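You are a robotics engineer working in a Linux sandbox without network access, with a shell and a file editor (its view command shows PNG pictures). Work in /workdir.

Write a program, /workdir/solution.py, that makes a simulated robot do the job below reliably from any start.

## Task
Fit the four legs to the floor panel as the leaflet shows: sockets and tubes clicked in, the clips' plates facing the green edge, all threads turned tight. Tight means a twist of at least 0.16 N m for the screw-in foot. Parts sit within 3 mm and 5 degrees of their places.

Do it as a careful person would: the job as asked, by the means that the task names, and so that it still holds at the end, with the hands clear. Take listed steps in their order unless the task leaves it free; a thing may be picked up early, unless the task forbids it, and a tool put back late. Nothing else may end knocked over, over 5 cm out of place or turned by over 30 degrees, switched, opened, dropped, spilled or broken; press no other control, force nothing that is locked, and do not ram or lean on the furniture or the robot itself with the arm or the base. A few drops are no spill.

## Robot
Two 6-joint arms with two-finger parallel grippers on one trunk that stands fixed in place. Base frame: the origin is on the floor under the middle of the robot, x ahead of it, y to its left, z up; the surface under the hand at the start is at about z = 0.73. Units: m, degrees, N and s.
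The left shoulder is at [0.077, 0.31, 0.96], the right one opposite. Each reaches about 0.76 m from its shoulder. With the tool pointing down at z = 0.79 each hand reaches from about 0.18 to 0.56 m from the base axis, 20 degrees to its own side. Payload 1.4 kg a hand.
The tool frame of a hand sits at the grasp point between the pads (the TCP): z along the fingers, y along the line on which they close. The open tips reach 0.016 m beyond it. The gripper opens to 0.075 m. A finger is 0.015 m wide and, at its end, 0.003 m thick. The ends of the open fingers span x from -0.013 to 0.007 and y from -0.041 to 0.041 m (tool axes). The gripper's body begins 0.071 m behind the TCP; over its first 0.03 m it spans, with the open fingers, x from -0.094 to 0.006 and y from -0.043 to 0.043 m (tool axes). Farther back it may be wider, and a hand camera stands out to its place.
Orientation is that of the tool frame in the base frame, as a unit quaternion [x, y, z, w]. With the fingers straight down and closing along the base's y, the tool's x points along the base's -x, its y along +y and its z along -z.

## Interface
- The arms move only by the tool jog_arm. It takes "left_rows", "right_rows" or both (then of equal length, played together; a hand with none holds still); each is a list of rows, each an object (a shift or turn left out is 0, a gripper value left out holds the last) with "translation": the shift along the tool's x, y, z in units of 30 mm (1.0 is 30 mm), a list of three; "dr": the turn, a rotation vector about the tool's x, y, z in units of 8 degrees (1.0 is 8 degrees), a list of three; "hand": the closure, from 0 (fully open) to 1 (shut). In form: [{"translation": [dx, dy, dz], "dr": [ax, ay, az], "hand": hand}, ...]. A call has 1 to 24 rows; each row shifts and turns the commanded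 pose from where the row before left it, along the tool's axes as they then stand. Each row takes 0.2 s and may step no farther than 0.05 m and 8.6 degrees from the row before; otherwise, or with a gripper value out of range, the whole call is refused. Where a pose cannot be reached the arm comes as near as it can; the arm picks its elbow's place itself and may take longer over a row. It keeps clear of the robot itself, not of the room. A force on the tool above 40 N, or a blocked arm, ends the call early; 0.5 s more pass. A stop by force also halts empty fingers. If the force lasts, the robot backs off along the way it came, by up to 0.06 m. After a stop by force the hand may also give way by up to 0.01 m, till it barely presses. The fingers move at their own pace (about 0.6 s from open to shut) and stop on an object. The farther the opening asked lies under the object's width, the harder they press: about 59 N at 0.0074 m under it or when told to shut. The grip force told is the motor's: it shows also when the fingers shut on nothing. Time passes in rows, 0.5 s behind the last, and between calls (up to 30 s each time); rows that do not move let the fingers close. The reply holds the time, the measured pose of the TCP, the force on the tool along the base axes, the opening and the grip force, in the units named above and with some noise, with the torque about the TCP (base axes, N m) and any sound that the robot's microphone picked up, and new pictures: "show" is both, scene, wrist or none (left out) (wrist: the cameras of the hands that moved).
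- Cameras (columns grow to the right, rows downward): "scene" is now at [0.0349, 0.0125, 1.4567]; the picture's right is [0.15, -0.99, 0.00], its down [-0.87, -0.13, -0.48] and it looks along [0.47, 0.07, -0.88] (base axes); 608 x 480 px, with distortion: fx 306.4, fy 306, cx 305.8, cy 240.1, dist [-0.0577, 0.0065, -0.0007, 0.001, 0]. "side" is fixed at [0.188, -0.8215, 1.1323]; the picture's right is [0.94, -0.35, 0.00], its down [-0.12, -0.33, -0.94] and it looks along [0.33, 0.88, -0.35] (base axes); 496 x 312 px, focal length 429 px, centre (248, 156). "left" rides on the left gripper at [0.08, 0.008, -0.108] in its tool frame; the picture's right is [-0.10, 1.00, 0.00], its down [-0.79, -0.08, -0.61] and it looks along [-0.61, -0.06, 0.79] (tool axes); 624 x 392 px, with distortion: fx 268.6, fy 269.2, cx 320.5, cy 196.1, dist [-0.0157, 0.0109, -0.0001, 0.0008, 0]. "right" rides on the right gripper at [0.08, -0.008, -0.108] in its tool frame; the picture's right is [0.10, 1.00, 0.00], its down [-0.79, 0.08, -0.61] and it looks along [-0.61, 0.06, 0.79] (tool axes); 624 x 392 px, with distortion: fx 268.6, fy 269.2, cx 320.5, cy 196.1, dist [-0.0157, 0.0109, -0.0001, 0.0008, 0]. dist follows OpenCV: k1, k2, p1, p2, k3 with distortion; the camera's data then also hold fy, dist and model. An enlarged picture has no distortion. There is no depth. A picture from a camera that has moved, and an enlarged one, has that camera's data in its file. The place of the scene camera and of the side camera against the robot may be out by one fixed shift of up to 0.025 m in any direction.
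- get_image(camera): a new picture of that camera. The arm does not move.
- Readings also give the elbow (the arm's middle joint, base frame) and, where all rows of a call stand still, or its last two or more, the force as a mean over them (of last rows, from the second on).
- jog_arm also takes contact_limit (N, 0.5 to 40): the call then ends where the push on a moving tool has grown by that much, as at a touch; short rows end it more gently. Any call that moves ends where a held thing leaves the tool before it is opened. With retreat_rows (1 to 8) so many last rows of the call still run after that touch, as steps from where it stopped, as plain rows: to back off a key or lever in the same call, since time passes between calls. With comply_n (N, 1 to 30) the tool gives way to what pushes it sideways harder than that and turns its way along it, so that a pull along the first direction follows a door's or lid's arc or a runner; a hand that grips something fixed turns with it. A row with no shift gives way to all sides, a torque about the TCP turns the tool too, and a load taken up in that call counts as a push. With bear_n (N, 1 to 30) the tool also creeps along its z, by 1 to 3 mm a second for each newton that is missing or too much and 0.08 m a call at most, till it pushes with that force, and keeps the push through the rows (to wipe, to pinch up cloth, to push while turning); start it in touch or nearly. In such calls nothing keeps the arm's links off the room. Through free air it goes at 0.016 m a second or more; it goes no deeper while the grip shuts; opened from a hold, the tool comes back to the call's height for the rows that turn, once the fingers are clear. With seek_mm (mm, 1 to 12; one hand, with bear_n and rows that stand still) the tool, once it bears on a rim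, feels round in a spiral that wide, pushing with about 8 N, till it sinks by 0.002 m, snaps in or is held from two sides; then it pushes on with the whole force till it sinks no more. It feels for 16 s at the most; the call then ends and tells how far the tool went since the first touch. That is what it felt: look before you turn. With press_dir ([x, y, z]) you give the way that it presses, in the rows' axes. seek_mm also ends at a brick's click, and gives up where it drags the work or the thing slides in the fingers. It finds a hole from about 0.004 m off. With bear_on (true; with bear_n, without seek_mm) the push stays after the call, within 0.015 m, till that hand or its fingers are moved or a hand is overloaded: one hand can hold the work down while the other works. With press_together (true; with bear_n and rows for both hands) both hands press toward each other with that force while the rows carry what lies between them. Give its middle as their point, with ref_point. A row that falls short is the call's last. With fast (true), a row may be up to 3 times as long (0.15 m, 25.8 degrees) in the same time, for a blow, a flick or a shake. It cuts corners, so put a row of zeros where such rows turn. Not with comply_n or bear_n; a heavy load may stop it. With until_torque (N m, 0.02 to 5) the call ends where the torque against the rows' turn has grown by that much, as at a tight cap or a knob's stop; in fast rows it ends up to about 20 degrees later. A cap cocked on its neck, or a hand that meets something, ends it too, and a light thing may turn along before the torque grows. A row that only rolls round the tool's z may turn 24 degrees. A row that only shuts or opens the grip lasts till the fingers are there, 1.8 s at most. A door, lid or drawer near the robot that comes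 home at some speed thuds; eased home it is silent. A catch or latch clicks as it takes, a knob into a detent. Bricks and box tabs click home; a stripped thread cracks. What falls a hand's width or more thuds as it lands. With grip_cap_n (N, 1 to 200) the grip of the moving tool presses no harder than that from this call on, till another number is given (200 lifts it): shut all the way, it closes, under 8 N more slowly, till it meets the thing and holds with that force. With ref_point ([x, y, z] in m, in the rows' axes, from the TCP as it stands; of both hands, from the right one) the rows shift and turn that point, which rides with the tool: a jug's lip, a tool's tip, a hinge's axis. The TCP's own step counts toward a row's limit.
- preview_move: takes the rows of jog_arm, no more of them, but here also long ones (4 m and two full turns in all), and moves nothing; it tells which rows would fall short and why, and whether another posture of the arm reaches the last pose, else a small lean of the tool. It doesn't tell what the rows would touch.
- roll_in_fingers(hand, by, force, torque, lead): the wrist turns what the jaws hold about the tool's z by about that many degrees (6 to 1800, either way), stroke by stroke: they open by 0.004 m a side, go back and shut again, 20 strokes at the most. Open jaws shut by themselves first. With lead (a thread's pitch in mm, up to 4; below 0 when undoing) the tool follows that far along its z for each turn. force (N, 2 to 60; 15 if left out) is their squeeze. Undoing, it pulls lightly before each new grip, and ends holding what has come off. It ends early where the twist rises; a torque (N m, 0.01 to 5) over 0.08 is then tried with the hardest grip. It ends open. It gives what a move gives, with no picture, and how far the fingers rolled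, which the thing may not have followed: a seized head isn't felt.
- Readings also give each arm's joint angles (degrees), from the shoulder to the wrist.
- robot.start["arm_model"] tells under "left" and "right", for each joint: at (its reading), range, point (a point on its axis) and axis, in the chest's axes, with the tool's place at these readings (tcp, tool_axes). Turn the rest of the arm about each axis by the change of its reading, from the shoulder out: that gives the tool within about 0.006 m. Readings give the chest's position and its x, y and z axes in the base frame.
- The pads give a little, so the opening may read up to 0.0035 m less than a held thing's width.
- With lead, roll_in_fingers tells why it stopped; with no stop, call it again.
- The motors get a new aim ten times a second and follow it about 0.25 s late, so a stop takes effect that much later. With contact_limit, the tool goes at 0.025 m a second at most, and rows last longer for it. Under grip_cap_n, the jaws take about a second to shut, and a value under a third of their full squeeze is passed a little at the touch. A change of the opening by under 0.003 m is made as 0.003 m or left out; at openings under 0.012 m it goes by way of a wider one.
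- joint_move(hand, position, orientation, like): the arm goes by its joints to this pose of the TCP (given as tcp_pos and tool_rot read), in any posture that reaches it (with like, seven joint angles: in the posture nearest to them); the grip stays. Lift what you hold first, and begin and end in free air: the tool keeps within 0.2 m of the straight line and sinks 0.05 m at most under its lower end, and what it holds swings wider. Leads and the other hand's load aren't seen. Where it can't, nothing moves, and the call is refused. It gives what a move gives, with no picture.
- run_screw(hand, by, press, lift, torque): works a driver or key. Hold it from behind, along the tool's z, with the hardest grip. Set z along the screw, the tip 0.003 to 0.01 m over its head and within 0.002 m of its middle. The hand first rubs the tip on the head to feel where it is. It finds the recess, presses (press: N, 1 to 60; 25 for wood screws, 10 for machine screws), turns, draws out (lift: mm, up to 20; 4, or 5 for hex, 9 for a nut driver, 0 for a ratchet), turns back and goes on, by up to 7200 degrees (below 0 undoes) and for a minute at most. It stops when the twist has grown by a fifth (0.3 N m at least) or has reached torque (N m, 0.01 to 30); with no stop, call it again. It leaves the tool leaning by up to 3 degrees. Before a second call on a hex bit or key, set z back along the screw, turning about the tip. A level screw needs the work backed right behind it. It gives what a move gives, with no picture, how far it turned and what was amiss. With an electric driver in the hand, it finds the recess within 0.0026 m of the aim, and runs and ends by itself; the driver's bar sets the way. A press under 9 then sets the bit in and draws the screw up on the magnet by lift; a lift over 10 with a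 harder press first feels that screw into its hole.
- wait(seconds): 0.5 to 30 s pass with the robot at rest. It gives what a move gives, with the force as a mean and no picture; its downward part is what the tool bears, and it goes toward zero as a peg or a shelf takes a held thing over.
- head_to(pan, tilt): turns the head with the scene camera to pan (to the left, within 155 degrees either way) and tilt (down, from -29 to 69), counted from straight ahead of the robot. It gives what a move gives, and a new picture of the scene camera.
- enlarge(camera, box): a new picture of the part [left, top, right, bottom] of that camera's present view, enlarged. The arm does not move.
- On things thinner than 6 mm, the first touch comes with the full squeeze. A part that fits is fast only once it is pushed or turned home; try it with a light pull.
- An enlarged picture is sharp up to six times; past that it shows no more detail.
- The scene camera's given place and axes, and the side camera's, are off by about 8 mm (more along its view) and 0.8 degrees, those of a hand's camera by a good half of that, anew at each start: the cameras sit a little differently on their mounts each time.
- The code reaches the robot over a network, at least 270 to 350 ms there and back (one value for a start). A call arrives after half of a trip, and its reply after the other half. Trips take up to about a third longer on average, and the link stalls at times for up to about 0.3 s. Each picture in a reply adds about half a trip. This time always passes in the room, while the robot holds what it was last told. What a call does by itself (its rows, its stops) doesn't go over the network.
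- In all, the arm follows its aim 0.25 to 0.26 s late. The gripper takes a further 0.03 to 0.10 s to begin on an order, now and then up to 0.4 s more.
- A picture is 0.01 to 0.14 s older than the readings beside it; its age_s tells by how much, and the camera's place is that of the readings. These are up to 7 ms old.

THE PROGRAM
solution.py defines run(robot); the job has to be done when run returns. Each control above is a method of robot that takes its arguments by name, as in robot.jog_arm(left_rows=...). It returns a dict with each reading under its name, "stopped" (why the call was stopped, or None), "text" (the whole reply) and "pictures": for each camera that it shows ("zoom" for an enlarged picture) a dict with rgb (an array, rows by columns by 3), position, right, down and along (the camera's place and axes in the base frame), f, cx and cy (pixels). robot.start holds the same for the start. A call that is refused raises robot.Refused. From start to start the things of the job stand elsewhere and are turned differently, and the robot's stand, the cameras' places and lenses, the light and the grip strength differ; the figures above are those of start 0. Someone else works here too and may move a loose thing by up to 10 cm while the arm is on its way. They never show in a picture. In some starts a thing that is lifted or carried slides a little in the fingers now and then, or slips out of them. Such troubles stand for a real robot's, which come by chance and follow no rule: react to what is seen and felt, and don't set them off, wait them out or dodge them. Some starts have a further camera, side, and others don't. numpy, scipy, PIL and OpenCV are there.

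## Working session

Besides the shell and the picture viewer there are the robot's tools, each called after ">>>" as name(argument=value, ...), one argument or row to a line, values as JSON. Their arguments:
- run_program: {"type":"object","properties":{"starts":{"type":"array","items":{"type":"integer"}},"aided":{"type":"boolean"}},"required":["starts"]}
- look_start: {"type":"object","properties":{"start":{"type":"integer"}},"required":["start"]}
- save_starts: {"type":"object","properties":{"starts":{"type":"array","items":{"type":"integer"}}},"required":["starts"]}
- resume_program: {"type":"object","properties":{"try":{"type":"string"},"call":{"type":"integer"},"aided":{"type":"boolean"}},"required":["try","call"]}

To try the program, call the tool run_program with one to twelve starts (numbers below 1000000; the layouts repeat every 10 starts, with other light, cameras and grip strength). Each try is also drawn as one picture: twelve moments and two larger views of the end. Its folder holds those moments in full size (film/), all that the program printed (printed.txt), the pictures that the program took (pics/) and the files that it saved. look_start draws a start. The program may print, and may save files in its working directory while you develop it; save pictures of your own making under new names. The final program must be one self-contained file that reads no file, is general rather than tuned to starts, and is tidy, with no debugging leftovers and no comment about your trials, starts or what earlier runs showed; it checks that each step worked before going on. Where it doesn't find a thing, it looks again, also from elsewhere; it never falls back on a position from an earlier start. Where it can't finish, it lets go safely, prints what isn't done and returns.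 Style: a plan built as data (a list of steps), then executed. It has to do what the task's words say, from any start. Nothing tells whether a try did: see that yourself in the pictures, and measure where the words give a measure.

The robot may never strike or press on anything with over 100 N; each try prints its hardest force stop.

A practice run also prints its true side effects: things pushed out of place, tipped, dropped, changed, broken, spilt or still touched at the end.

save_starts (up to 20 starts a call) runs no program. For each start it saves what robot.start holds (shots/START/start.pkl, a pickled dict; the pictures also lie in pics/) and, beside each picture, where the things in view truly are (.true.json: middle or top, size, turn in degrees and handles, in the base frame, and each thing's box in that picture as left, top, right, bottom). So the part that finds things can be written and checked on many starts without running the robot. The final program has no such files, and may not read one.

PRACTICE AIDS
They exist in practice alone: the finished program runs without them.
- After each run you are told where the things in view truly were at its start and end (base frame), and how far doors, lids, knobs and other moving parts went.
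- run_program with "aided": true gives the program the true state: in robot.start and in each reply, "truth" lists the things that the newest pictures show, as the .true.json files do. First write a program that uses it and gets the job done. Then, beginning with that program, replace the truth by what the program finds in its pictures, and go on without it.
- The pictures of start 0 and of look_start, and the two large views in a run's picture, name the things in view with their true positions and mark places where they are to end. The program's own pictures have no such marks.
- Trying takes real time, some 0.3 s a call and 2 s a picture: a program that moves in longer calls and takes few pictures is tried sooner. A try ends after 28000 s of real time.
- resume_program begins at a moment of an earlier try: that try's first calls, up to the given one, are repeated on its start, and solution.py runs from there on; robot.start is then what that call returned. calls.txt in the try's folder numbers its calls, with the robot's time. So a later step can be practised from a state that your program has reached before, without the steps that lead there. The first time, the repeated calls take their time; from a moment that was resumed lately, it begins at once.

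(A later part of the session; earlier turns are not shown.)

```bash
cd /workdir && cat src/c_vision.py
```

```text
# --------------------------------------------------------------------------------------
# Seeing: fitting the kit's edges to pictures
# --------------------------------------------------------------------------------------

def stated_camera(picture):
    axes = np.stack([picture["right"], picture["down"], picture["along"]], 1)
    return pose(Rotation.from_matrix(axes).as_matrix(), picture["position"])


def spread(metres, degrees):
    """Covariance of a pose that is known to about so much."""
    return np.diag(np.concatenate([np.broadcast_to(metres, 3), np.broadcast_to(degrees, 3) * DEG]) ** 2)


def sample(image, pixels):
    flat = pixels.reshape(len(pixels), -1, 2).astype(np.float32)
    values = cv2.remap(image, flat, None, cv2.INTER_LINEAR, borderMode=cv2.BORDER_REPLICATE)
    return values.reshape(pixels.shape[:-1] + image.shape[2:])


class View:
    """A picture, the pose of its camera in the board's frame, and what is hidden in it."""

    def __init__(self, picture, camera):
        self.rgb = np.asarray(picture["rgb"], np.float32)
        self.size = np.array(self.rgb.shape[1::-1])
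        self.focal = np.array([picture["f"], picture.get("fy", picture["f"])], float)
        self.centre = np.array([picture["cx"], picture["cy"]], float)
        self.dist = np.array(picture.get("dist", np.zeros(5)), float)
        self.camera = camera
        self.hidden = np.zeros(self.rgb.shape[:2], np.uint8)

    @property
    def eye(self):
        return self.camera[:3, 3]

    def project(self, points):
        local = (points - self.eye) @ self.camera[:3, :3]
        flat = np.clip(local[..., :2] / np.maximum(local[..., 2:], 5 * MM), -2.0, 2.0)
        if self.dist.any():
            k1, k2, p1, p2 = self.dist[:4]
            x, y = flat[..., 0], flat[..., 1]
            r2 = x * x + y * y
            gain = 1 + k1 * r2 + k2 * r2 * r2
            flat = np.stack([x * gain + 2 * p1 * x * y + p2 * (r2 + 2 * x * x),
                             y * gain + 2 * p2 * x * y + p1 * (r2 + 2 * y * y)], -1)
        return flat * self.focal + self.centre

    def ray(self, pixels):
        """The lines of sight through pixels, with the distortion left out."""
        flat = (pixels - self.centre) / self.focal
        return np.concatenate([flat, np.ones_like(flat[..., :1])], -1) @ self.camera[:3, :3].T

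    def on_level(self, pixel, z):
        ray = self.ray(pixel)
        return self.eye + ray * (z - self.eye[2]) / min(ray[2], -0.05)

    def copy(self, **changes):
        other = copy.copy(self)
        vars(other).update({"hidden": self.hidden.copy(), **changes})
        other.size = np.array(other.hidden.shape[::-1])
        return other

    def shrunk(self, scale):
        rgb, hidden = (cv2.resize(image, None, fx=scale, fy=scale, interpolation=cv2.INTER_AREA) for image in (self.rgb, self.hidden))
        return self.copy(rgb=rgb, hidden=hidden, focal=self.focal * scale, centre=(self.centre + 0.5) * scale - 0.5)

    def cropped(self, corner, size):
        """An empty square of this view, to paint on."""
        return self.copy(hidden=np.zeros((size, size), np.uint8), centre=self.centre - corner)

    def shows(self, pixels, border=3):
        within = np.all((pixels > border) & (pixels < self.size - 1 - border), -1)
        index = np.clip(pixels + 0.5, 0, self.size - 1).astype(int)
        return within & (self.hidden[index[..., 1], index[..., 0]] == 0)

    def paint(self, mask, pieces, margin=0):
        for piece in pieces:
            hull = cv2.convexHull(np.round(self.project(piece) * 4).astype(np.int32))
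            cv2.fillConvexPoly(mask, hull, 1, shift=2)
            if margin:
                cv2.polylines(mask, [hull], True, 1, 2 * margin, shift=2)
        return mask

    def hide(self, pieces, margin=3):
        self.paint(self.hidden, pieces, margin)

    def warmth(self, blur=1.0):
        soft = cv2.GaussianBlur(self.rgb, (0, 0), blur)
        return np.log((soft[..., 0] + 6) / (soft[..., 2] + 6))


def find_edges(view, shape, points, tangents, kinds, reach):
    """Looks across each model edge for an edge in the picture, within reach (pixels, one for each point).

    Returns the pixels, their normals, the offsets at which edges lie, and the edges' contrast.
    """
    pixels = view.project(points)
    along = unit(view.project(points + 1e-4 * tangents) - pixels)
    normals = along[:, ::-1] * [-1, 1]
    stride = max(0.5, reach.max() / 14)
    offsets = np.arange(-int(reach.max() / stride) - 5, int(reach.max() / stride) + 6) * stride
    line = pixels[:, None] + offsets[:, None] * normals[:, None]
    profile = sum(sample(view.rgb, line + s * max(1, stride) * along[:, None]) for s in (-1, 0, 1)) / 3
    sigma = max(1.0 / stride, 1.0)
    light = profile.mean(2)
    level = light.mean(1, keepdims=True) + 15
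    rise = ndimage.gaussian_filter1d(light, sigma, order=1) * sigma * 2.5 / level
    tint = ndimage.gaussian_filter1d(profile[..., 0] - profile[..., 2], sigma, order=1) * sigma * 2.5 / level
    either = np.hypot(rise, tint)
    outline = np.hypot(np.maximum(rise, 0), tint) if shape.dark else either
    wood = -ndimage.gaussian_filter1d(profile[..., 0], sigma, order=1) * sigma * 2.5 / level
    stripe = (ndimage.gaussian_filter1d(light, sigma) - ndimage.gaussian_filter1d(light, 2.5 * sigma)) * 2.5 / level
    strength = np.choose(kinds[:, None], [outline, either, stripe, wood])
    before, middle, after = strength[:, :-2], strength[:, 1:-1], strength[:, 2:]
    closeness = (offsets[1:-1] / reach[:, None]) ** 2
    peaks = np.where((middle > before) & (middle >= after) & (closeness <= 1), middle * np.exp(-0.7 * closeness), 0)
    rows, best = np.arange(len(points)), peaks.argmax(1)
    a, b, c = before[rows, best], middle[rows, best], after[rows, best]
    found = offsets[best + 1] + stride * np.clip(0.5 * (a - c) / np.minimum(a - 2 * b + c, -1e-9), -0.5, 0.5)
    return pixels, normals, found, np.where(peaks[rows, best] > 0, b, 0)


class Edges:
    """A shape's edges at pose T, measured against a view. The reach is in metres at the edge, or in pixels."""

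    def __init__(self, view, shape, T, reach, in_pixels=False):
        points, tangents, kinds = shape.edges(apply(inverse(T), view.eye))
        points, tangents = apply(T, points), tangents @ T[:3, :3].T
        shown = view.shows(view.project(points))
        points, tangents, self.kinds = points[shown], tangents[shown], kinds[shown]
        self.points, self.slope, self.error, self.hit = points, points, np.zeros(0), np.zeros(0, bool)
        if len(points):
            pixel = np.maximum((points - view.eye) @ view.camera[:3, 2], 0.02) / view.focal[0]
            window = np.full(len(points), float(reach)) if in_pixels else np.maximum(reach / pixel, 2.0)
            pixels, normals, found, contrast = find_edges(view, shape, points, tangents, self.kinds, window)
            slope = np.stack([np.sum((view.project(points + 1e-5 * e) - pixels) * normals, 1) for e in np.eye(3)], 1) / 1e-5
            noise = np.maximum(window / 5, 0.35) * np.where(self.kinds == CREASE, 1.6, 1.0)
            good = contrast > 0.07
            self.points, self.slope, self.error = points[good], (slope / noise[:, None])[good], (found / noise)[good]
            self.hit = good & (abs(found) < np.maximum(1.0, 0 if in_pixels else 0.7 * MM / pixel))

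    def rows(self, pivot):
        """How each error changes with a shift of the pivot and a turn about it."""
        return np.concatenate([self.slope, np.cross(self.points - pivot, self.slope)], 1)

    def share(self, *kinds):
        """The share of the edge points of these kinds that lie on an edge in the picture."""
        chosen = np.isin(self.kinds, kinds)
        return self.hit[chosen].sum() / (chosen.sum() + 2)

    @property
    def support(self):
        return self.share(OUTLINE, CREASE, STRIPE, WOOD_EDGE)


@dataclass
class Fit:
    pose: np.ndarray
    covariance: np.ndarray                          # of a shift of the pivot and a turn about it
    edges: Edges


def turned_about(T, pivot, step):
    R = rot(step[3:])
    return pose(R, pivot + step[:3] - R @ pivot) @ T


def mismatch(A, B, pivot):
    """The shift of the pivot and the turn about it that carry pose A to pose B."""
    D = B @ inverse(A)
    return np.concatenate([(D[..., :3, :3] @ pivot[..., None])[..., 0] + D[..., :3, 3] - pivot, rotvec(D[..., :3, :3])], -1)


def robust_step(rows, error, covariance, drift):
    """The step that best removes the errors, heeding few of the large ones, and its covariance."""
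    prior, step = np.linalg.inv(covariance), np.zeros(len(drift))
    for softness in (3.0, 2.0, 1.5, 1.0, 1.0):
        weight = 0.25 / (1 + ((error - rows @ step) / softness) ** 2)
        information = (rows.T * weight) @ rows + prior
        step = np.linalg.solve(information, (rows.T * weight) @ error - prior @ drift)
    return step, np.linalg.inv(information)


def fit(shape, view, T, covariance, reaches, pivot=None, in_pixels=False, expected=None):
    """Moves a shape from pose T till its edges lie on those in the view, narrowing the search through the reaches.

    The covariance tells how far the shape may be from the expected pose (T, if none is given).
    """
    expected = T if expected is None else expected
    anchor = shape.middle if pivot is None else apply(inverse(expected), pivot)
    for reach in reaches:
        edges, centre = Edges(view, shape, T, reach, in_pixels), apply(T, anchor)
        step, doubt = robust_step(edges.rows(centre), edges.error, covariance, mismatch(expected, T, apply(expected, anchor)))
        T = turned_about(T, centre, step)
    return Fit(T, doubt, edges)


def locate_camera(view, panel, pivot, covariance, play, reaches, landmarks=()):
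    """Corrects the view's camera from the woodwork's edges, and the pose of the panel, which lies loose.

    Play is how far the panel may have slid. Landmarks are (view, shape, pose on the panel) of things fitted to it.
    Returns the panel's pose, the camera's covariance, and the edges of the board and of the panel.
    """
    prior = np.diag(np.concatenate([np.zeros(6), [play ** 2, play ** 2, (play / 0.2) ** 2]]))
    prior[:6, :6] = covariance
    drift = np.zeros(9)
    for reach in reaches:
        groups = [Edges(view, FIXTURE_EDGES, np.eye(4), reach, True), Edges(view, PANEL_EDGES, panel, reach, True)]
        for own_view, shape, T in landmarks:
            own_view.camera = view.camera
            groups.append(Edges(own_view, shape, panel @ T, reach, True))
        rows = [np.column_stack([g.rows(pivot), g.rows(panel[:3, 3])[:, [0, 1, 5]] * (g is not groups[0])]) for g in groups]
        step, doubt = robust_step(np.concatenate(rows), np.concatenate([g.error for g in groups]), prior, drift)
        drift += step
        view.camera = inverse(turned_about(np.eye(4), pivot, step[:6])) @ view.camera
        panel = turned_about(panel, panel[:3, 3], np.array([*step[6:8], 0, 0, 0, step[8]]))
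    return panel, doubt[:6, :6], groups[0], groups[1]


def search_board(view):
    """The board's pose in the frame of the view's camera pose, from the pattern of blue and wood."""
    cell = 5 * MM
    xs, ys = np.arange(0.05, 1.0, cell), np.arange(-0.9, 0.9, cell)
    grid = np.stack(np.broadcast_arrays(xs[:, None], ys, BOARD_TOP), -1)
    flat = sample(view.warmth(), view.project(grid))
    local = np.stack(np.broadcast_arrays(np.arange(-0.2, 0.22, cell)[:, None], np.arange(-0.49, 0.49, cell), 0.0), -1)
    best = (-1.0, None)
    for yaw in np.arange(-24, 25, 2) * DEG:
        pattern = (ground(local @ rot(EZ * yaw)) != BOARD_TOP).astype(np.float32)
        _, score, _, (column, row) = cv2.minMaxLoc(cv2.matchTemplate(flat, pattern, cv2.TM_CCOEFF_NORMED))
        if score > best[0]:
            best = (score, pose(rot(EZ * yaw), np.array([xs[row], ys[column], 0]) - local[0, 0]))
    return best[1] if best[0] > 0.4 else None


def shown_ground(view, panel, border):
    """Points on and round the board that the view shows, and which of them are on the blue."""
    points = corners(np.arange(-0.185, 0.21, 0.011), np.arange(-0.48, 0.49, 0.011), [0])
    points[:, 2] = ground(points, panel)
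    points = points[view.shows(view.project(points), border)]
    return points, points[:, 2] == BOARD_TOP


def search_camera(view, panel, pivot, metres, degrees):
    """Turns and shifts the view's camera about the pivot till the pattern of blue and wood is met."""
    points, blue = shown_ground(view, panel, 25)
    if min(blue.sum(), (~blue).sum()) < 20:
        return
    wanted = unit(blue.mean() - blue)
    random = np.random.default_rng(0)
    best, width = np.zeros(6), np.array([metres] * 3 + [degrees * DEG] * 3)
    for blur in (10, 7, 5, 3, 2):
        warmth = view.warmth(blur)
        steps = best + np.concatenate([np.zeros((1, 6)), random.normal(size=(150, 6))]) * width
        moved = (points - pivot) @ np.swapaxes(rot(steps[:, 3:]), 1, 2) + (pivot + steps[:, None, :3])
        seen = sample(warmth, view.project(moved))
        score = unit(seen - seen.mean(1, keepdims=True)) @ wanted
        best, width = steps[np.argsort(-score)[:5]].mean(0), width * 0.6
    view.camera = inverse(turned_about(np.eye(4), pivot, best)) @ view.camera


def search_panel(view):
    """The panel's rough pose: where its edges have wood within and none without."""
    tries = corners(np.arange(-0.11, 0.111, 0.006), np.arange(-0.11, 0.111, 0.006), np.arange(-30, 31, 3) * DEG)
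    rim = corners((-0.115, 0.135), np.linspace(-0.13, 0.13, 9), [PANEL_TOP])
    sides = corners(np.linspace(-0.1, 0.12, 8), (-0.15, 0.15), [PANEL_TOP])
    outward = np.concatenate([np.sign(rim) * EX, np.sign(sides) * EY]) * 0.009
    poses, warmth = pose(rot(tries[:, 2:] * EZ), tries * [1, 1, 0]), view.warmth(4)
    within, without = (sample(warmth, view.project(apply(poses, np.concatenate([rim, sides]) + way * outward))) for way in (-1, 1))
    return poses[(within - without).sum(1).argmax()]


# --------------------------------------------------------------------------------------
# Finding the loose parts
# --------------------------------------------------------------------------------------

def tilted(*tilts):
    """Axes of a round part for each (tilt from upright in degrees, number of directions)."""
    return [tool_axes(k * 2 * np.pi / count, np.pi - tilt * DEG) for tilt, count in tilts for k in range(count)]


def spun(tip, count):
    return [rot(EZ * k * 2 * np.pi / count) @ rot(tip * DEG) for k in range(count)]


RESTING = {                                         # the ways in which a part lies on a flat top
    "socket": tilted((0, 1), (26, 16), (109, 18), (180, 1)),
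    "tube": tilted((0, 1), (90, 40), (180, 1)),
    "foot": tilted((0, 1), (63, 18), (180, 1)),
    "clip": spun(EX * 0, 30) + spun(EY * -90, 16) + spun(EX * 90, 16),
}
LEANING = {                                         # and further ones against something
    "socket": tilted((13, 8), (45, 14), (80, 14)),
    "tube": tilted((20, 8), (45, 12), (78, 30), (102, 30)),
    "foot": tilted((18, 8), (35, 12), (50, 14), (90, 14), (160, 8)),
    "clip": spun(EY * 90, 12),
}


def stitched(overview, pictures, focal=1400.0):
    """One view made of enlarged pictures, each as bright as its part of the overview."""
    tiles = [View(picture, overview.camera) for picture in pictures]
    spans = np.array([(-tile.centre / tile.focal, (tile.size - tile.centre) / tile.focal) for tile in tiles])
    centre, size = -spans.min((0, 1)) * focal, np.ceil(np.ptp(spans, axis=(0, 1)) * focal).astype(int).tolist()
    view = View({"rgb": np.zeros((size[1], size[0], 3)), "f": focal, "cx": centre[0], "cy": centre[1]}, overview.camera)
    view.hidden[:] = 1
    for tile in tiles:
        rays = tile.ray(corners(*(np.linspace(0.1, 0.9, 20) * n for n in tile.size), [0])[:, :2]) + tile.eye
        gain = np.median((sample(overview.rgb, overview.project(rays)[None]) + 5) / (sample(tile.rgb, tile.project(rays)[None]) + 5))
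        scale = focal / tile.focal
        onto = np.column_stack([np.diag(scale), centre - scale * tile.centre])
        cv2.warpAffine(tile.rgb * np.float32(gain), onto, size, view.rgb, cv2.INTER_LINEAR, cv2.BORDER_TRANSPARENT)
        cv2.warpAffine(tile.hidden, onto, size, view.hidden, cv2.INTER_NEAREST, cv2.BORDER_TRANSPARENT)
    return view


def rested(shape, T, eye, panel):
    """Pose T, slid along the line of sight till the part rests on the woodwork."""
    middle = apply(T, shape.middle)
    slides = (np.arange(TABLE_TOP + 0.005, PANEL_TOP + 0.075, 0.7 * MM) - middle[2])[:, None] * (eye - middle) / (eye - middle)[2]
    points = apply(T, shape.points) + slides[:, None]
    clear = (points[..., 2] - ground(points, panel, 2 * MM, holes=True)).min(1) > -0.4 * MM
    return shift(*slides[clear.argmax()]) @ T


@dataclass
class Guess:
    kind: str
    pose: np.ndarray
    resting: bool
    cover: float = 1.3
    score: float = 0.0


def grain_of(view):
    """How the picture's edges run at each pixel: a vector at twice their angle, of length 1 for a clear edge."""
    light = np.log(cv2.GaussianBlur(view.rgb.mean(2), (0, 0), 0.9) + 15)
    dx, dy = (cv2.Sobel(light, cv2.CV_32F, *order, scale=1 / 8) for order in ((1, 0), (0, 1)))
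    grain = np.dstack([dy * dy - dx * dx, -2 * dx * dy]) / (dx * dx + dy * dy + 0.025 ** 2)[..., None]
    return cv2.GaussianBlur(grain, (0, 0), 0.8)


class Finder:
    """Finds parts in a view by their colour, which is neither the board's blue nor wood, and by their outline."""
    CELL = 1.6 * MM

    def __init__(self, view, panel):
        self.view, self.panel, self.grain = view, panel, grain_of(view)
        self.small = small = view.shrunk(min(1.0, norm(view.eye - view.on_level(view.size / 2, BOARD_TOP)) / view.focal[0] / self.CELL))
        points, blue = shown_ground(small, panel, 2)
        warmth, light = small.warmth(0.6), small.rgb.mean(2)
        cold, warm, bright = (np.median(sample(image, small.project(points[chosen])[None])) if chosen.any() else np.nan
                              for image, chosen in ((warmth, blue), (warmth, ~blue), (light, blue)))
        self.light = light / bright
        tone = (warmth - cold) / (warm - cold)
        coloured = np.clip(np.minimum((tone - 0.11) / 0.06, (0.72 - tone) / 0.1), -1, 1)
        dark = np.clip((0.30 - self.light) / 0.08, -1, 1)
        self.zone = self._mask([corners((TABLE[0] + 0.003, 0.232), (TABLE[2] + 0.004, TABLE[3] - 0.004), [TABLE_TOP])])
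        plain = self.zone & ~self._mask([apply(panel, GREEN_EDGE)], 1)
        self.likeness = np.where(plain, np.maximum(coloured, np.where(tone < 1.0, dark, -1)), np.maximum(dark, 0))
        self.likeness = np.nan_to_num(self.likeness * (small.hidden == 0)).astype(np.float32)
        self.tried = np.zeros_like(self.zone)

    def _mask(self, pieces, margin=0):
        return self.small.paint(np.zeros_like(self.small.hidden), pieces, margin) > 0

    def score(self, shape, found):
        """How well a fit explains the picture: about 1 for a part in full view."""
        inside = self._mask([apply(found.pose, piece) for piece in shape.pieces])
        filled = self.likeness[inside].sum() / (abs(self.likeness[inside]).sum() + 0.15 * inside.sum() + 1)
        shade = np.percentile(self.light[inside], 75) if inside.any() else 0
        wrong_shade = np.clip((shade - 1.0) / 0.3 if shape.dark else (1.0 - shade) / 0.3, 0, 1)
        return 0.45 * found.edges.share(OUTLINE) + 0.3 * found.edges.share(CREASE, STRIPE) + 0.3 * filled - 0.3 * wrong_shade

    def claim(self, shape, T):
        """Takes a part that is accounted for out of the search."""
        pieces = [apply(T, piece) for piece in shape.pieces]
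        self.likeness[self._mask(pieces)] = 0
        self.tried |= self._mask(pieces, 1)
        self.view.hide(pieces, 1)

    def _cover(self, kind, seed):
        """For each way of lying, the pose whose silhouette best covers the patch round the seed, and how well."""
        shape, small = SHAPES[kind], self.small
        place = small.on_level(seed, BOARD_TOP + 0.02)
        half = int(shape.radius * 1.25 * small.focal[0] / ((place - small.eye) @ small.camera[:3, 2])) + 3
        window = cv2.getRectSubPix(self.likeness, (4 * half + 1,) * 2, tuple(map(float, seed)))
        stamp_view = small.cropped(seed - half, 2 * half + 1)
        for number, axes in enumerate(RESTING[kind] + LEANING[kind]):
            T = pose(axes, place - axes @ shape.middle)
            stamp = stamp_view.paint(np.zeros_like(stamp_view.hidden), [apply(T, piece) for piece in shape.pieces])
            ring = cv2.dilate(stamp, np.ones((5, 5), np.uint8)) - stamp
            match = cv2.matchTemplate(window, np.float32(stamp / stamp.sum() - 0.6 * ring / ring.sum()), cv2.TM_CCORR)
            _, best, _, at = cv2.minMaxLoc(match, stamp[::-1, ::-1].copy())
            T = pose(axes, small.on_level(seed + at - half, place[2]) - axes @ shape.middle)
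            yield Guess(kind, T, number < len(RESTING[kind]), best)

    def _align(self, guess):
        """Slides a guess to where the picture's edges run most like its own."""
        shape, view = SHAPES[guess.kind], self.view
        points, tangents, _ = shape.edges(apply(inverse(guess.pose), view.eye))
        pixels, ahead = (view.project(apply(guess.pose, p)) for p in (points, points + 1e-4 * tangents))
        direction = 2 * np.arctan2(*(ahead - pixels).T[::-1])
        offsets = corners(range(-8, 9), range(-8, 9), [0])[:, :2] * max(1, view.focal[0] / self.small.focal[0] / 2.7)
        grain = sample(self.grain, pixels + offsets[:, None])
        response = (grain[..., 0] @ np.cos(direction) + grain[..., 1] @ np.sin(direction)) / (len(points) + 10)
        middle = apply(guess.pose, shape.middle)
        guess.pose = shift(*view.on_level(view.project(middle) + offsets[response.argmax()], middle[2]) - middle) @ guess.pose
        guess.score = guess.cover + 1.5 * response.max()
        return guess

    def refine(self, guess, reaches=(2, 1.5)):
        shape, T = SHAPES[guess.kind], guess.pose
        tilt = 1.0 if guess.resting else 6.0
        for lateral, stage in ((0.003, reaches), (0.002, (1.2, 1.0))):
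            found = fit(shape, self.view, rested(shape, T, self.view.eye, self.panel),
                        spread([lateral, lateral, 0.0007], [tilt, tilt, 10]), np.array(stage) * MM)
            T = found.pose
        return Guess(guess.kind, T, guess.resting, guess.cover,
                     self.score(shape, found) + 0.15 * (guess.cover - 1.3) + 0.04 * guess.resting)

    def _explain(self, seed):
        """The part that best explains the patch round the seed."""
        guesses = sorted((g for kind in SHAPES for g in self._cover(kind, seed)), key=lambda g: -g.cover)
        guesses = [g for i, g in enumerate(guesses) if g.cover > max(0.55, guesses[0].cover - 0.4) and (i < 30 or g.resting)]
        guesses = sorted(map(self._align, guesses[:70]), key=lambda g: -g.score)
        guesses = [g for g in guesses[:7] if g.score > guesses[0].score - 0.25]
        best = max(map(self.refine, guesses), key=lambda g: g.score, default=None)
        if best is None:
            return None
        freed = [self.refine(Guess(best.kind, best.pose, False, best.cover), reaches) for reaches in ((2, 1.5), (4, 3, 2))]
        best = max(best, *freed, key=lambda g: g.score)
        if best.kind == "tube":
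            reversed_pose = best.pose @ pose(rot(EX * np.pi), 2 * SHAPES["tube"].middle)
            best = max(best, self.refine(Guess("tube", reversed_pose, best.resting, best.cover)), key=lambda g: g.score)
        return best

    def search(self):
        """Returns a guess for each part that shows and has not been claimed."""
        parts = []
        for _ in range(40):
            depth = cv2.distanceTransform(np.uint8((self.likeness > 0.3) & self.zone & ~self.tried), cv2.DIST_L2, 3)
            _, thickness, _, seed = cv2.minMaxLoc(depth)
            if thickness < 3.2:
                break
            best = self._explain(np.array(seed))
            if best and best.score > 0.55:
                parts.append(best)
                self.claim(SHAPES[best.kind], best.pose)
            self.tried |= cv2.circle(np.zeros_like(self.small.hidden), seed, int(1.5 * thickness) + 4, 1, -1) > 0
        return parts
```

```bash
cd /workdir && cat src/d_world.py src/e_arm.py
```

```text
# --------------------------------------------------------------------------------------
# Keeping clear: the hand and arm as balls, the bench as boxes
# --------------------------------------------------------------------------------------

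OPEN = 0.075
PAD = np.array([-3, 0, 6]) * MM                     # the point between the pads that a part's axis is put on
FINGER_BALLS = np.array([(x, r, z, r) for z, r, xs in (
    (14.5, 1.5, (-4.5, 0, 5)), (7, 2, (-10, -3, 4.5)), (-3, 2.5, (-18, -7, 4.5)), (-14, 3.5, (-25, -11, 4)),
    (-28, 6, (-33, -16, 2)), (-44, 11, (-48, -26, -3)), (-58, 12, (-80, -56, -30, -4))) for x in xs]) * MM
HAND_BALLS = np.array([(x, y, -84, 20) for x in (-76, -44, -12) for y in (-30, 0, 30)]
                      + [(-44, 0, -120, 33), (-44, 0, -165, 36), (15, 0, -130, 13), (40, 0, -130, 13),
                         (65, 0, -128, 15), (89, 0, -122, 25)]) * MM
PART_BALLS = {kind: np.array(balls) * MM for kind, balls in {
    "socket": [(0, 0, 8, 29)], "tube": [(0, 0, z, 19) for z in (12, 36, 60, 84)],
    "foot": [(0, 0, 7, 26), (0, 0, -14, 12)], "clip": [(0, 0, 9, 22), (-24, 0, 9, 23)]}.items()}


def hand_balls(width):
    finger = FINGER_BALLS + [0, width / 2, 0, 0]
    return np.concatenate([finger, finger * [1, -1, 1, 1], HAND_BALLS])


def hand_pieces(width):
    """The fingers and the gripper's body as convex pieces in the tool's frame."""
    cuts = [corners((x0, x1), (0, thick), (z,)) * MM + EY * width / 2
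            for z, x0, x1, thick in ((16, -6, 6.5, 2.5), (-13, -28, 7.5, 7), (-45, -52, 8, 22), (-66, -94, 8, 22))]
    finger = [np.concatenate(pair) for pair in zip(cuts, cuts[1:])]
    return finger + [piece * [1, -1, 1] for piece in finger] + [corners((-96, 8), (-60, 60), (-100, -60)) * MM]


def link_balls(joints):
    """Balls along the upper arm, forearm and wrist, from the joints' points (..., 6, 3)."""
    spans = ((1, 2, (0.35, 0.7, 1.0), 0.055), (2, 3, (0.25, 0.5, 0.75, 1.0), 0.045), (3, 4, (0.5,), 0.042))
    centres = [joints[..., a, :] * (1 - t) + joints[..., b, :] * t for a, b, ts, _ in spans for t in ts]
    return np.stack(centres, -2), np.array([radius for _, _, ts, radius in spans for _ in ts])


def slab(x0, x1, y0, y1, top, bottom=0.68):
    low, high = np.array([x0, y0, bottom]), np.array([x1, y1, top])
    return pose(p=(low + high) / 2), (high - low) / 2


LEAFLET = (shift(0.236, 0.13, TABLE_TOP) @ pose(rot(EY * 27 * DEG)) @ shift(0.05, 0, 0.15), np.array([0.05, 0.24, 0.16]))
TOOL_STAND = slab(0.218, 0.31, -0.365, -0.175, 0.965)
ROBOT_BODY = (slab(-0.17, 0.172, -0.45, 0.45, 0.86, 0.78), slab(-0.05, 0.05, -0.05, 0.05, 1.6))


@dataclass(frozen=True)
class Seat:
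    """How a kind of part goes onto a leg."""
    height: float                                   # of the part's origin when it is pushed in
    tip: float                                      # z of its leading end
    depth: float                                    # how far it slides in
    slack: float                                    # how far short of that it may stop, not yet pushed home


SEATS = {"socket": Seat(0.757, -0.011, 0.011, 0.005), "tube": Seat(0.761, 0.0, 0.022, 0.007),
         "clip": Seat(0.783, 0.0, 0.073, 0.004), "foot": Seat(0.865, -0.022, 0.013, 0.005)}
THREAD_PITCH, THREAD_TURN = 3 * MM, 1095 * DEG      # from where the foot drops in to its stop


@dataclass(eq=False)
class Part:
    kind: str
    pose: np.ndarray
    state: str = "loose"                            # loose, held, placed (on its leg, not yet home) or fitted
    leg: int = None
    turned: float = 0.0                             # how far a foot has been screwed in

    @property
    def shape(self):
        return SHAPES[self.kind]

    @property
    def middle(self):
        return apply(self.pose, self.shape.middle)

    @property
    def pieces(self):
        return [apply(self.pose, piece) for piece in self.shape.pieces]


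class Bench:
    """What stands round the robot, in the board's frame."""

    def __init__(self, base):
        self.parts = []
        self.panel = np.eye(4)
        self.tall = [LEAFLET, TOOL_STAND] + [(base @ T, half) for T, half in ROBOT_BODY]

    def move_panel(self, T):
        for part in self.parts:
            if part.leg is not None:
                part.pose = T @ inverse(self.panel) @ part.pose
        self.panel = T

    def seat(self, kind, leg):
        return self.panel @ shift(*LEG_PLACES[leg], SEATS[kind].height)

    def on_leg(self, kind, leg):
        return next((part for part in self.parts if part.kind == kind and part.leg == leg), None)

    def loose(self, kind):
        return [part for part in self.parts if part.kind == kind and part.state == "loose"]

    def gap(self, centres, radii, skip=(), most=0.06, woodwork=True):
        """The least gap between each set of balls (..., balls, 3) and everything but the skipped parts."""
        shape = centres.shape[:-1]
        centres, radii = centres.reshape(-1, 3), np.broadcast_to(radii, shape).ravel()
        gap = np.full(len(centres), most)
        low = np.flatnonzero(centres[:, 2] - radii < 0.885 + most)
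        panel, panel_half = slab(*PANEL)
        floor = [slab(*block) for block in (TABLE, BOARD, *RACKS)] + [(self.panel @ panel, panel_half)]
        lowest = low[centres[low, 2] - radii[low] < RACKS[:, 4].max() + most]
        for boxes, chosen, margin in ((floor if woodwork else [], lowest, 0), (self.tall, slice(None), 0.008)):
            for T, half in boxes:
                a, b, c = abs(T[:3, :3].T @ (centres[chosen] - T[:3, 3]).T) - half[:, None]
                outside = np.sqrt(np.maximum(a, 0) ** 2 + np.maximum(b, 0) ** 2 + np.maximum(c, 0) ** 2)
                inside = np.minimum(np.maximum(np.maximum(a, b), c), 0)
                gap[chosen] = np.minimum(gap[chosen], outside + inside - radii[chosen] - margin)
        x, y, z = centres[low].T
        for part in self.parts:
            if part.state != "held" and part not in skip:
                px, py, pz = part.middle
                near = low[(x - px) ** 2 + (y - py) ** 2 + (z - pz) ** 2 < (part.shape.radius + most + radii[low]) ** 2]
                if len(near):
                    gap[near] = np.minimum(gap[near], part.shape.distance(apply(inverse(part.pose), centres[near])) - radii[near])
        return gap.reshape(shape).min(-1)


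# --------------------------------------------------------------------------------------
# One arm: where it truly is, and how to move it
# --------------------------------------------------------------------------------------

STIFFNESS = np.array([80, 80, 80, 10, 10, 10.0])    # N m / rad
ROW_SHIFT, ROW_TURN = 0.048, 8.3 * DEG


class Trouble(Exception):
    """A step went wrong; what is known of the bench may be out of date."""


class Calibration:
    """The true poses of the tool and its camera for given joint readings, learnt from the camera's fixes.

    The unknowns are the pose of the robot's base, an offset for each joint and the camera's mount.
    """
    PRIOR = np.concatenate([[0.015] * 3, np.array([0.5, 0.5, 1, 0.7, 1, 1, 3, 3, 3]) * DEG, [0.005] * 3, [0.45 * DEG] * 3])
    PLAY = spread(0.8 * MM, 0.2)                    # what the model leaves unexplained

    def __init__(self, side, base, mount):
        self.side, self.base, self.mount = side, base, mount
        self.x = np.zeros(18)
        self.covariance = np.diag(self.PRIOR ** 2)
        self.fixes = []
        self.mount_fix = None
        self.local = np.eye(4)

    def _tool(self, q, x):
        return nudged(self.base, x[:6]) @ forward(self.side, q + x[6:12])

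    def _camera(self, q, x):
        return self._tool(q, x) @ nudged(self.mount, x[12:])

    def tool(self, q):
        return self.local @ self._tool(q, self.x)

    def camera(self, q):
        return self.local @ self._camera(q, self.x)

    def lens(self):
        """The camera's pose in the tool's frame."""
        return nudged(self.mount, self.x[12:])

    def joints(self, T):
        q, room = solve_joints(self.side, inverse(self.local @ nudged(self.base, self.x[:6])) @ T)
        q = q - self.x[6:12]
        return q, np.minimum(room, np.minimum(q - JOINT_LOW, JOINT_HIGH - q).min(-1))

    def skeleton(self, q):
        points, _, T = chain(self.side, q + self.x[6:12])
        base = self.local @ nudged(self.base, self.x[:6])
        return apply(base, points), base @ T

    def doubt(self, q, pivot):
        """Covariance of the camera's pose, as a shift of the pivot and a turn about it."""
        camera = self._camera(q, self.x)
        J = np.stack([mismatch(camera, self._camera(q, self.x + 1e-5 * e), pivot) for e in np.eye(18)], 1) / 1e-5
        return J @ self.covariance @ J.T + self.PLAY

    def learn_mount(self, lens, covariance):
        self.mount_fix = (lens, np.linalg.cholesky(np.linalg.inv(covariance)).T)
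        self._solve()

    def learn(self, q, camera, pivot, covariance):
        self.fixes = self.fixes[:6] + self.fixes[6:][-24:]
        self.fixes.append((q, camera, pivot, np.linalg.cholesky(np.linalg.inv(covariance + 3 * self.PLAY)).T))
        self._solve()
        rest = mismatch(self._camera(q, self.x), camera, pivot)
        self.local = turned_about(np.eye(4), pivot, 3 * self.PLAY @ np.linalg.solve(3 * self.PLAY + covariance, rest))

    def _solve(self):
        fixes = [np.array(column) for column in zip(*self.fixes)]

        def errors(x):
            out = [x / self.PRIOR]
            if self.mount_fix:
                lens, weight = self.mount_fix
                out.append(weight @ mismatch(nudged(self.mount, x[12:]), lens, np.zeros(3)))
            if fixes:
                q, cameras, pivots, weights = fixes
                e = (weights @ mismatch(self._camera(q, x), cameras, pivots)[..., None])[..., 0]
                out.append((e * trust[:, None]).ravel())
            return np.concatenate(out)

        trust = np.ones(len(self.fixes))
        for _ in range(3):
            now = errors(self.x)
            J = np.stack([errors(self.x + 1e-6 * e) - now for e in np.eye(18)], 1) / 1e-6
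            self.covariance = np.linalg.inv(J.T @ J)
            self.x = self.x - self.covariance @ J.T @ now
            if len(trust) > 3:
                trust = 1 / np.hypot(1, norm(errors(self.x)[-6 * len(trust):].reshape(-1, 6), axis=1) / trust / 4)


class Arm:
    """Moves one arm. The joints are soft and stick, so each aim leads the wanted angle by the friction's lag."""

    def __init__(self, robot, side, base):
        self.robot, self.side = robot, side
        self.reply = self.q = self.width = self.force = self.picture = None
        self._read(robot.start)
        mount = inverse(forward(side, self.q)) @ stated_camera(robot.start["pictures"][side])
        self.model = Calibration(side, base, mount)
        self.aim, self.goal = self.q.copy(), self.q.copy()
        self.drag = np.zeros(6)                     # the way each joint last moved
        self.lag = np.array([[0.35, 1.35, 0.7, 0.6, 0.55, 0.55], [0.35, 1.05, 0.7, 0.6, 0.55, 0.55]]) * DEG   # back, forth
        self.load = np.zeros(6)                     # joint torques that press on the work
        self.opening = OPEN
        self.held, self.grip = None, None           # the part in the fingers and its pose in the tool's frame
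        self.sounds = []

    def _read(self, reply):
        j, m = np.radians(reply[f"{self.side}_joint angles"]), MIRROR[self.side]
        q = np.array([m * j[0], j[1], j[3], j[4], m * (j[5] - np.pi / 2), m * j[6]])
        miss = reply[f"{self.side}_tcp_pos"] - forward(self.side, q)[:3, 3]
        q[:3] += np.linalg.lstsq(jacobian(self.side, q)[:3, :3], miss, rcond=0.02)[0]
        self.reply, self.q, self.width = reply, q, reply[f"{self.side}_width"]
        self.force = np.array(reply.get(f"{self.side}_mean force", reply[f"{self.side}_wrist_force"]))
        self.picture = reply.get("pictures", {}).get(self.side)

    @property
    def tool(self):
        return self.model.tool(self.q)

    @property
    def wanted(self):
        return self.model.tool(self.goal)

    def balls(self, q, width=None, loaded=True):
        """Centres and radii of the balls that make up the arm, its hand and what it holds."""
        joints, T = self.model.skeleton(q)
        hand = hand_balls(self.width if width is None else width)
        if self.held and loaded:
            part = PART_BALLS[self.held.kind]
            hand = np.concatenate([hand, np.column_stack([apply(self.grip, part[:, :3]), part[:, 3]])])
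        links, radii = link_balls(joints)
        return np.concatenate([apply(T, hand[:, :3]), links], -2), np.concatenate([hand[:, 3], radii])

    def jump(self, q):
        """Goes to joint angles q by the robot's own planner; this also makes the commanded pose known again."""
        T = forward(self.side, q)
        self._read(self.robot.joint_move(hand=self.side, position=T[:3, 3].tolist(),
                                         orientation=Rotation.from_matrix(T[:3, :3]).as_quat().tolist()))
        self.aim, self.goal = q.copy(), q.copy()
        self.drag, self.load = np.zeros(6), np.zeros(6)

    def _rows(self, aims, openings):
        rows, last = [], self.aim
        for aim, opening in zip(aims, openings):
            for count in itertools.count(1):
                between_aims = np.linspace(last, aim, count + 1)
                poses = forward(self.side, between_aims)
                steps = between(poses[:-1], poses[1:])
                if norm(steps[:, :3], axis=1).max() < ROW_SHIFT and norm(steps[:, 3:], axis=1).max() < ROW_TURN:
                    break
            rows += [(a, {"translation": (s[:3] / 0.03).tolist(), "dr": (s[3:] / (8 * DEG)).tolist(),
                          "hand": float(np.clip(1 - opening / OPEN, 0, 1))}) for a, s in zip(between_aims[1:], steps)]
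            last = aim
        return rows

    def send(self, aims, openings=None, show=False, **options):
        """Plays joint aims as rows. Raises Trouble, with the arm at rest, where the robot ends the call early."""
        rows = self._rows(aims, [self.opening] * len(aims) if openings is None else openings)
        calls = np.array_split(np.arange(len(rows)), -(-len(rows) // 24))
        for call in calls:
            extra = {"show": "wrist"} if show and call is calls[-1] else {}
            reply = self.robot.jog_arm(**{f"{self.side}_rows": [rows[i][1] for i in call]}, **extra, **options)
            self._read(reply)
            self.aim, self.opening = rows[call[-1]][0], OPEN * (1 - rows[call[-1]][1]["hand"])
            self.sounds += [str(value) for key, value in reply.items() if "sound" in key or "heard" in key]
            short = [str(value) for key, value in reply.items() if "out of reach" in key]
            if reply["stopped"] or short:
                self.jump(self.q)
                raise Trouble(f"the {self.side} arm stopped: {reply['stopped'] or short[0]}")

    def _weight(self, q):
        """The shoulder's friction grows with the reach."""
        reach = 0.264 * np.sin(q[1]) + 0.252 * np.sin(q[1] + q[2] - 14 * DEG)
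        return np.array([1, np.clip(reach / 0.4, 0.4, 1.5), 1, 1, 1, 1])

    def _lead(self, q):
        back, forth = self.lag * self._weight(q)
        return (forth - back) / 2 + (forth + back) / 2 * self.drag

    def aims_for(self, path, loads=None):
        """Joint aims that take the arm along a path of joint angles, with the given joint torques on the work."""
        aims = []
        for i, q in enumerate(path):
            self.drag = np.clip(self.drag + (q - self.goal) / (0.04 * DEG), -1, 1)
            self.goal = np.array(q)
            self.load = self.load if loads is None else loads[i]
            aims.append(q + self._lead(q) + self.load / STIFFNESS)
        return aims

    def follow(self, path, rest=2, **options):
        aims = self.aims_for(path)
        self.send(aims + aims[-1:] * rest, **options)

    def _learn_lag(self, before):
        """After a slow move in free air: the lag of each joint that was driven is what it still trails by."""
        for j in np.flatnonzero(abs(self.drag) == 1):
            way = int(self.drag[j] > 0)
            trail = (self.aim[j] - self.q[j]) * self.drag[j] / self._weight(self.q)[j]
            moved = (self.q[j] - before[j]) * self.drag[j] > 0.12 * DEG
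            if moved or trail > self.lag[way, j]:
                self.lag[way, j] += 0.4 * np.clip(trail - self.lag[way, j], -0.6 * DEG, 0.6 * DEG)

    def nudge(self, step, **options):
        """Moves the joints by a small step from where they are; those with none are left slack."""
        before = self.q
        self.goal, self.drag = self.q + step, np.sign(step)
        self.follow([self.goal], **options)
        self._learn_lag(before)

    def line_to(self, T, step=0.012):
        """Joint angles along the straight way from the wanted pose to pose T."""
        start = self.wanted
        way = between(start, T)
        count = int(max(norm(way[:3]), norm(way[3:]) * 0.15) / step) + 1
        q, room = self.model.joints(np.array([nudged(start, way * (i + 1) / count) for i in range(count)]))
        if room.min() < 0:
            raise Trouble(f"the {self.side} arm cannot reach that far")
        return q

    def glide(self, T, step=0.012, **options):
        self.follow(self.line_to(T, step), **options)

    def point_jacobian(self, q, point):
        """How a point in the tool's frame moves in the board's frame with each joint (3, 6)."""
        return (apply(self.model.tool(q + 1e-5 * np.eye(6)), point) - apply(self.model.tool(q), point)).T / 1e-5

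    def settle(self, T, point=PAD, within=1.5 * MM, above=0.0, tries=4, show=False):
        """Brings a point in the tool's frame to its place at pose T, in free air.

        With above, it stops that much short, so that the shoulder alone will lower it there. The big joints slip
        too far at a time, so the last of the error is taken up by the wrist. Returns the error that is left.
        """
        q, room = self.model.joints(T)
        if room < 0:
            raise Trouble(f"the {self.side} arm cannot reach that far")
        J = self.point_jacobian(q, point)
        level = (np.eye(3) - np.outer(J[:, 1] / J[2, 1], EZ))[:2] if above else np.eye(3)[:2]
        q[1] += above / J[2, 1]
        for attempt in range(tries + 1):
            step = q - self.q
            miss, sunk, turned = level @ J @ step, J[2] @ step, norm(between(self.tool, self.model.tool(q))[3:])
            if attempt == tries or (norm(miss) < within and abs(sunk) < max(2.5 * MM, within) and turned < 1.3 * DEG):
                break
            if abs(sunk) < 2 * MM and abs(step[1:3]).max() < 1.2 * DEG and turned < 1.0 * DEG:
                step[1:3] = 0
            step *= abs(step) > np.array([0.3, 0.2, 0.3, 0, 0, 0.7]) * DEG
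            step[3:5] += np.linalg.lstsq(level @ J[:, 3:5], miss - level @ J @ step, rcond=0.1)[0].clip(-DEG, DEG)
            step[3:5] *= abs(step[3:5]) * norm(J[:, 3:5], axis=0) > 0.5 * within
            self.nudge(step, show=show)
        return norm(miss)

    def grasp(self, opening, force=200, show=False):
        """Moves the fingers, with the arm at rest."""
        self.send([self.aim] * 3, [opening] * 3, show=show, grip_cap_n=force)
```

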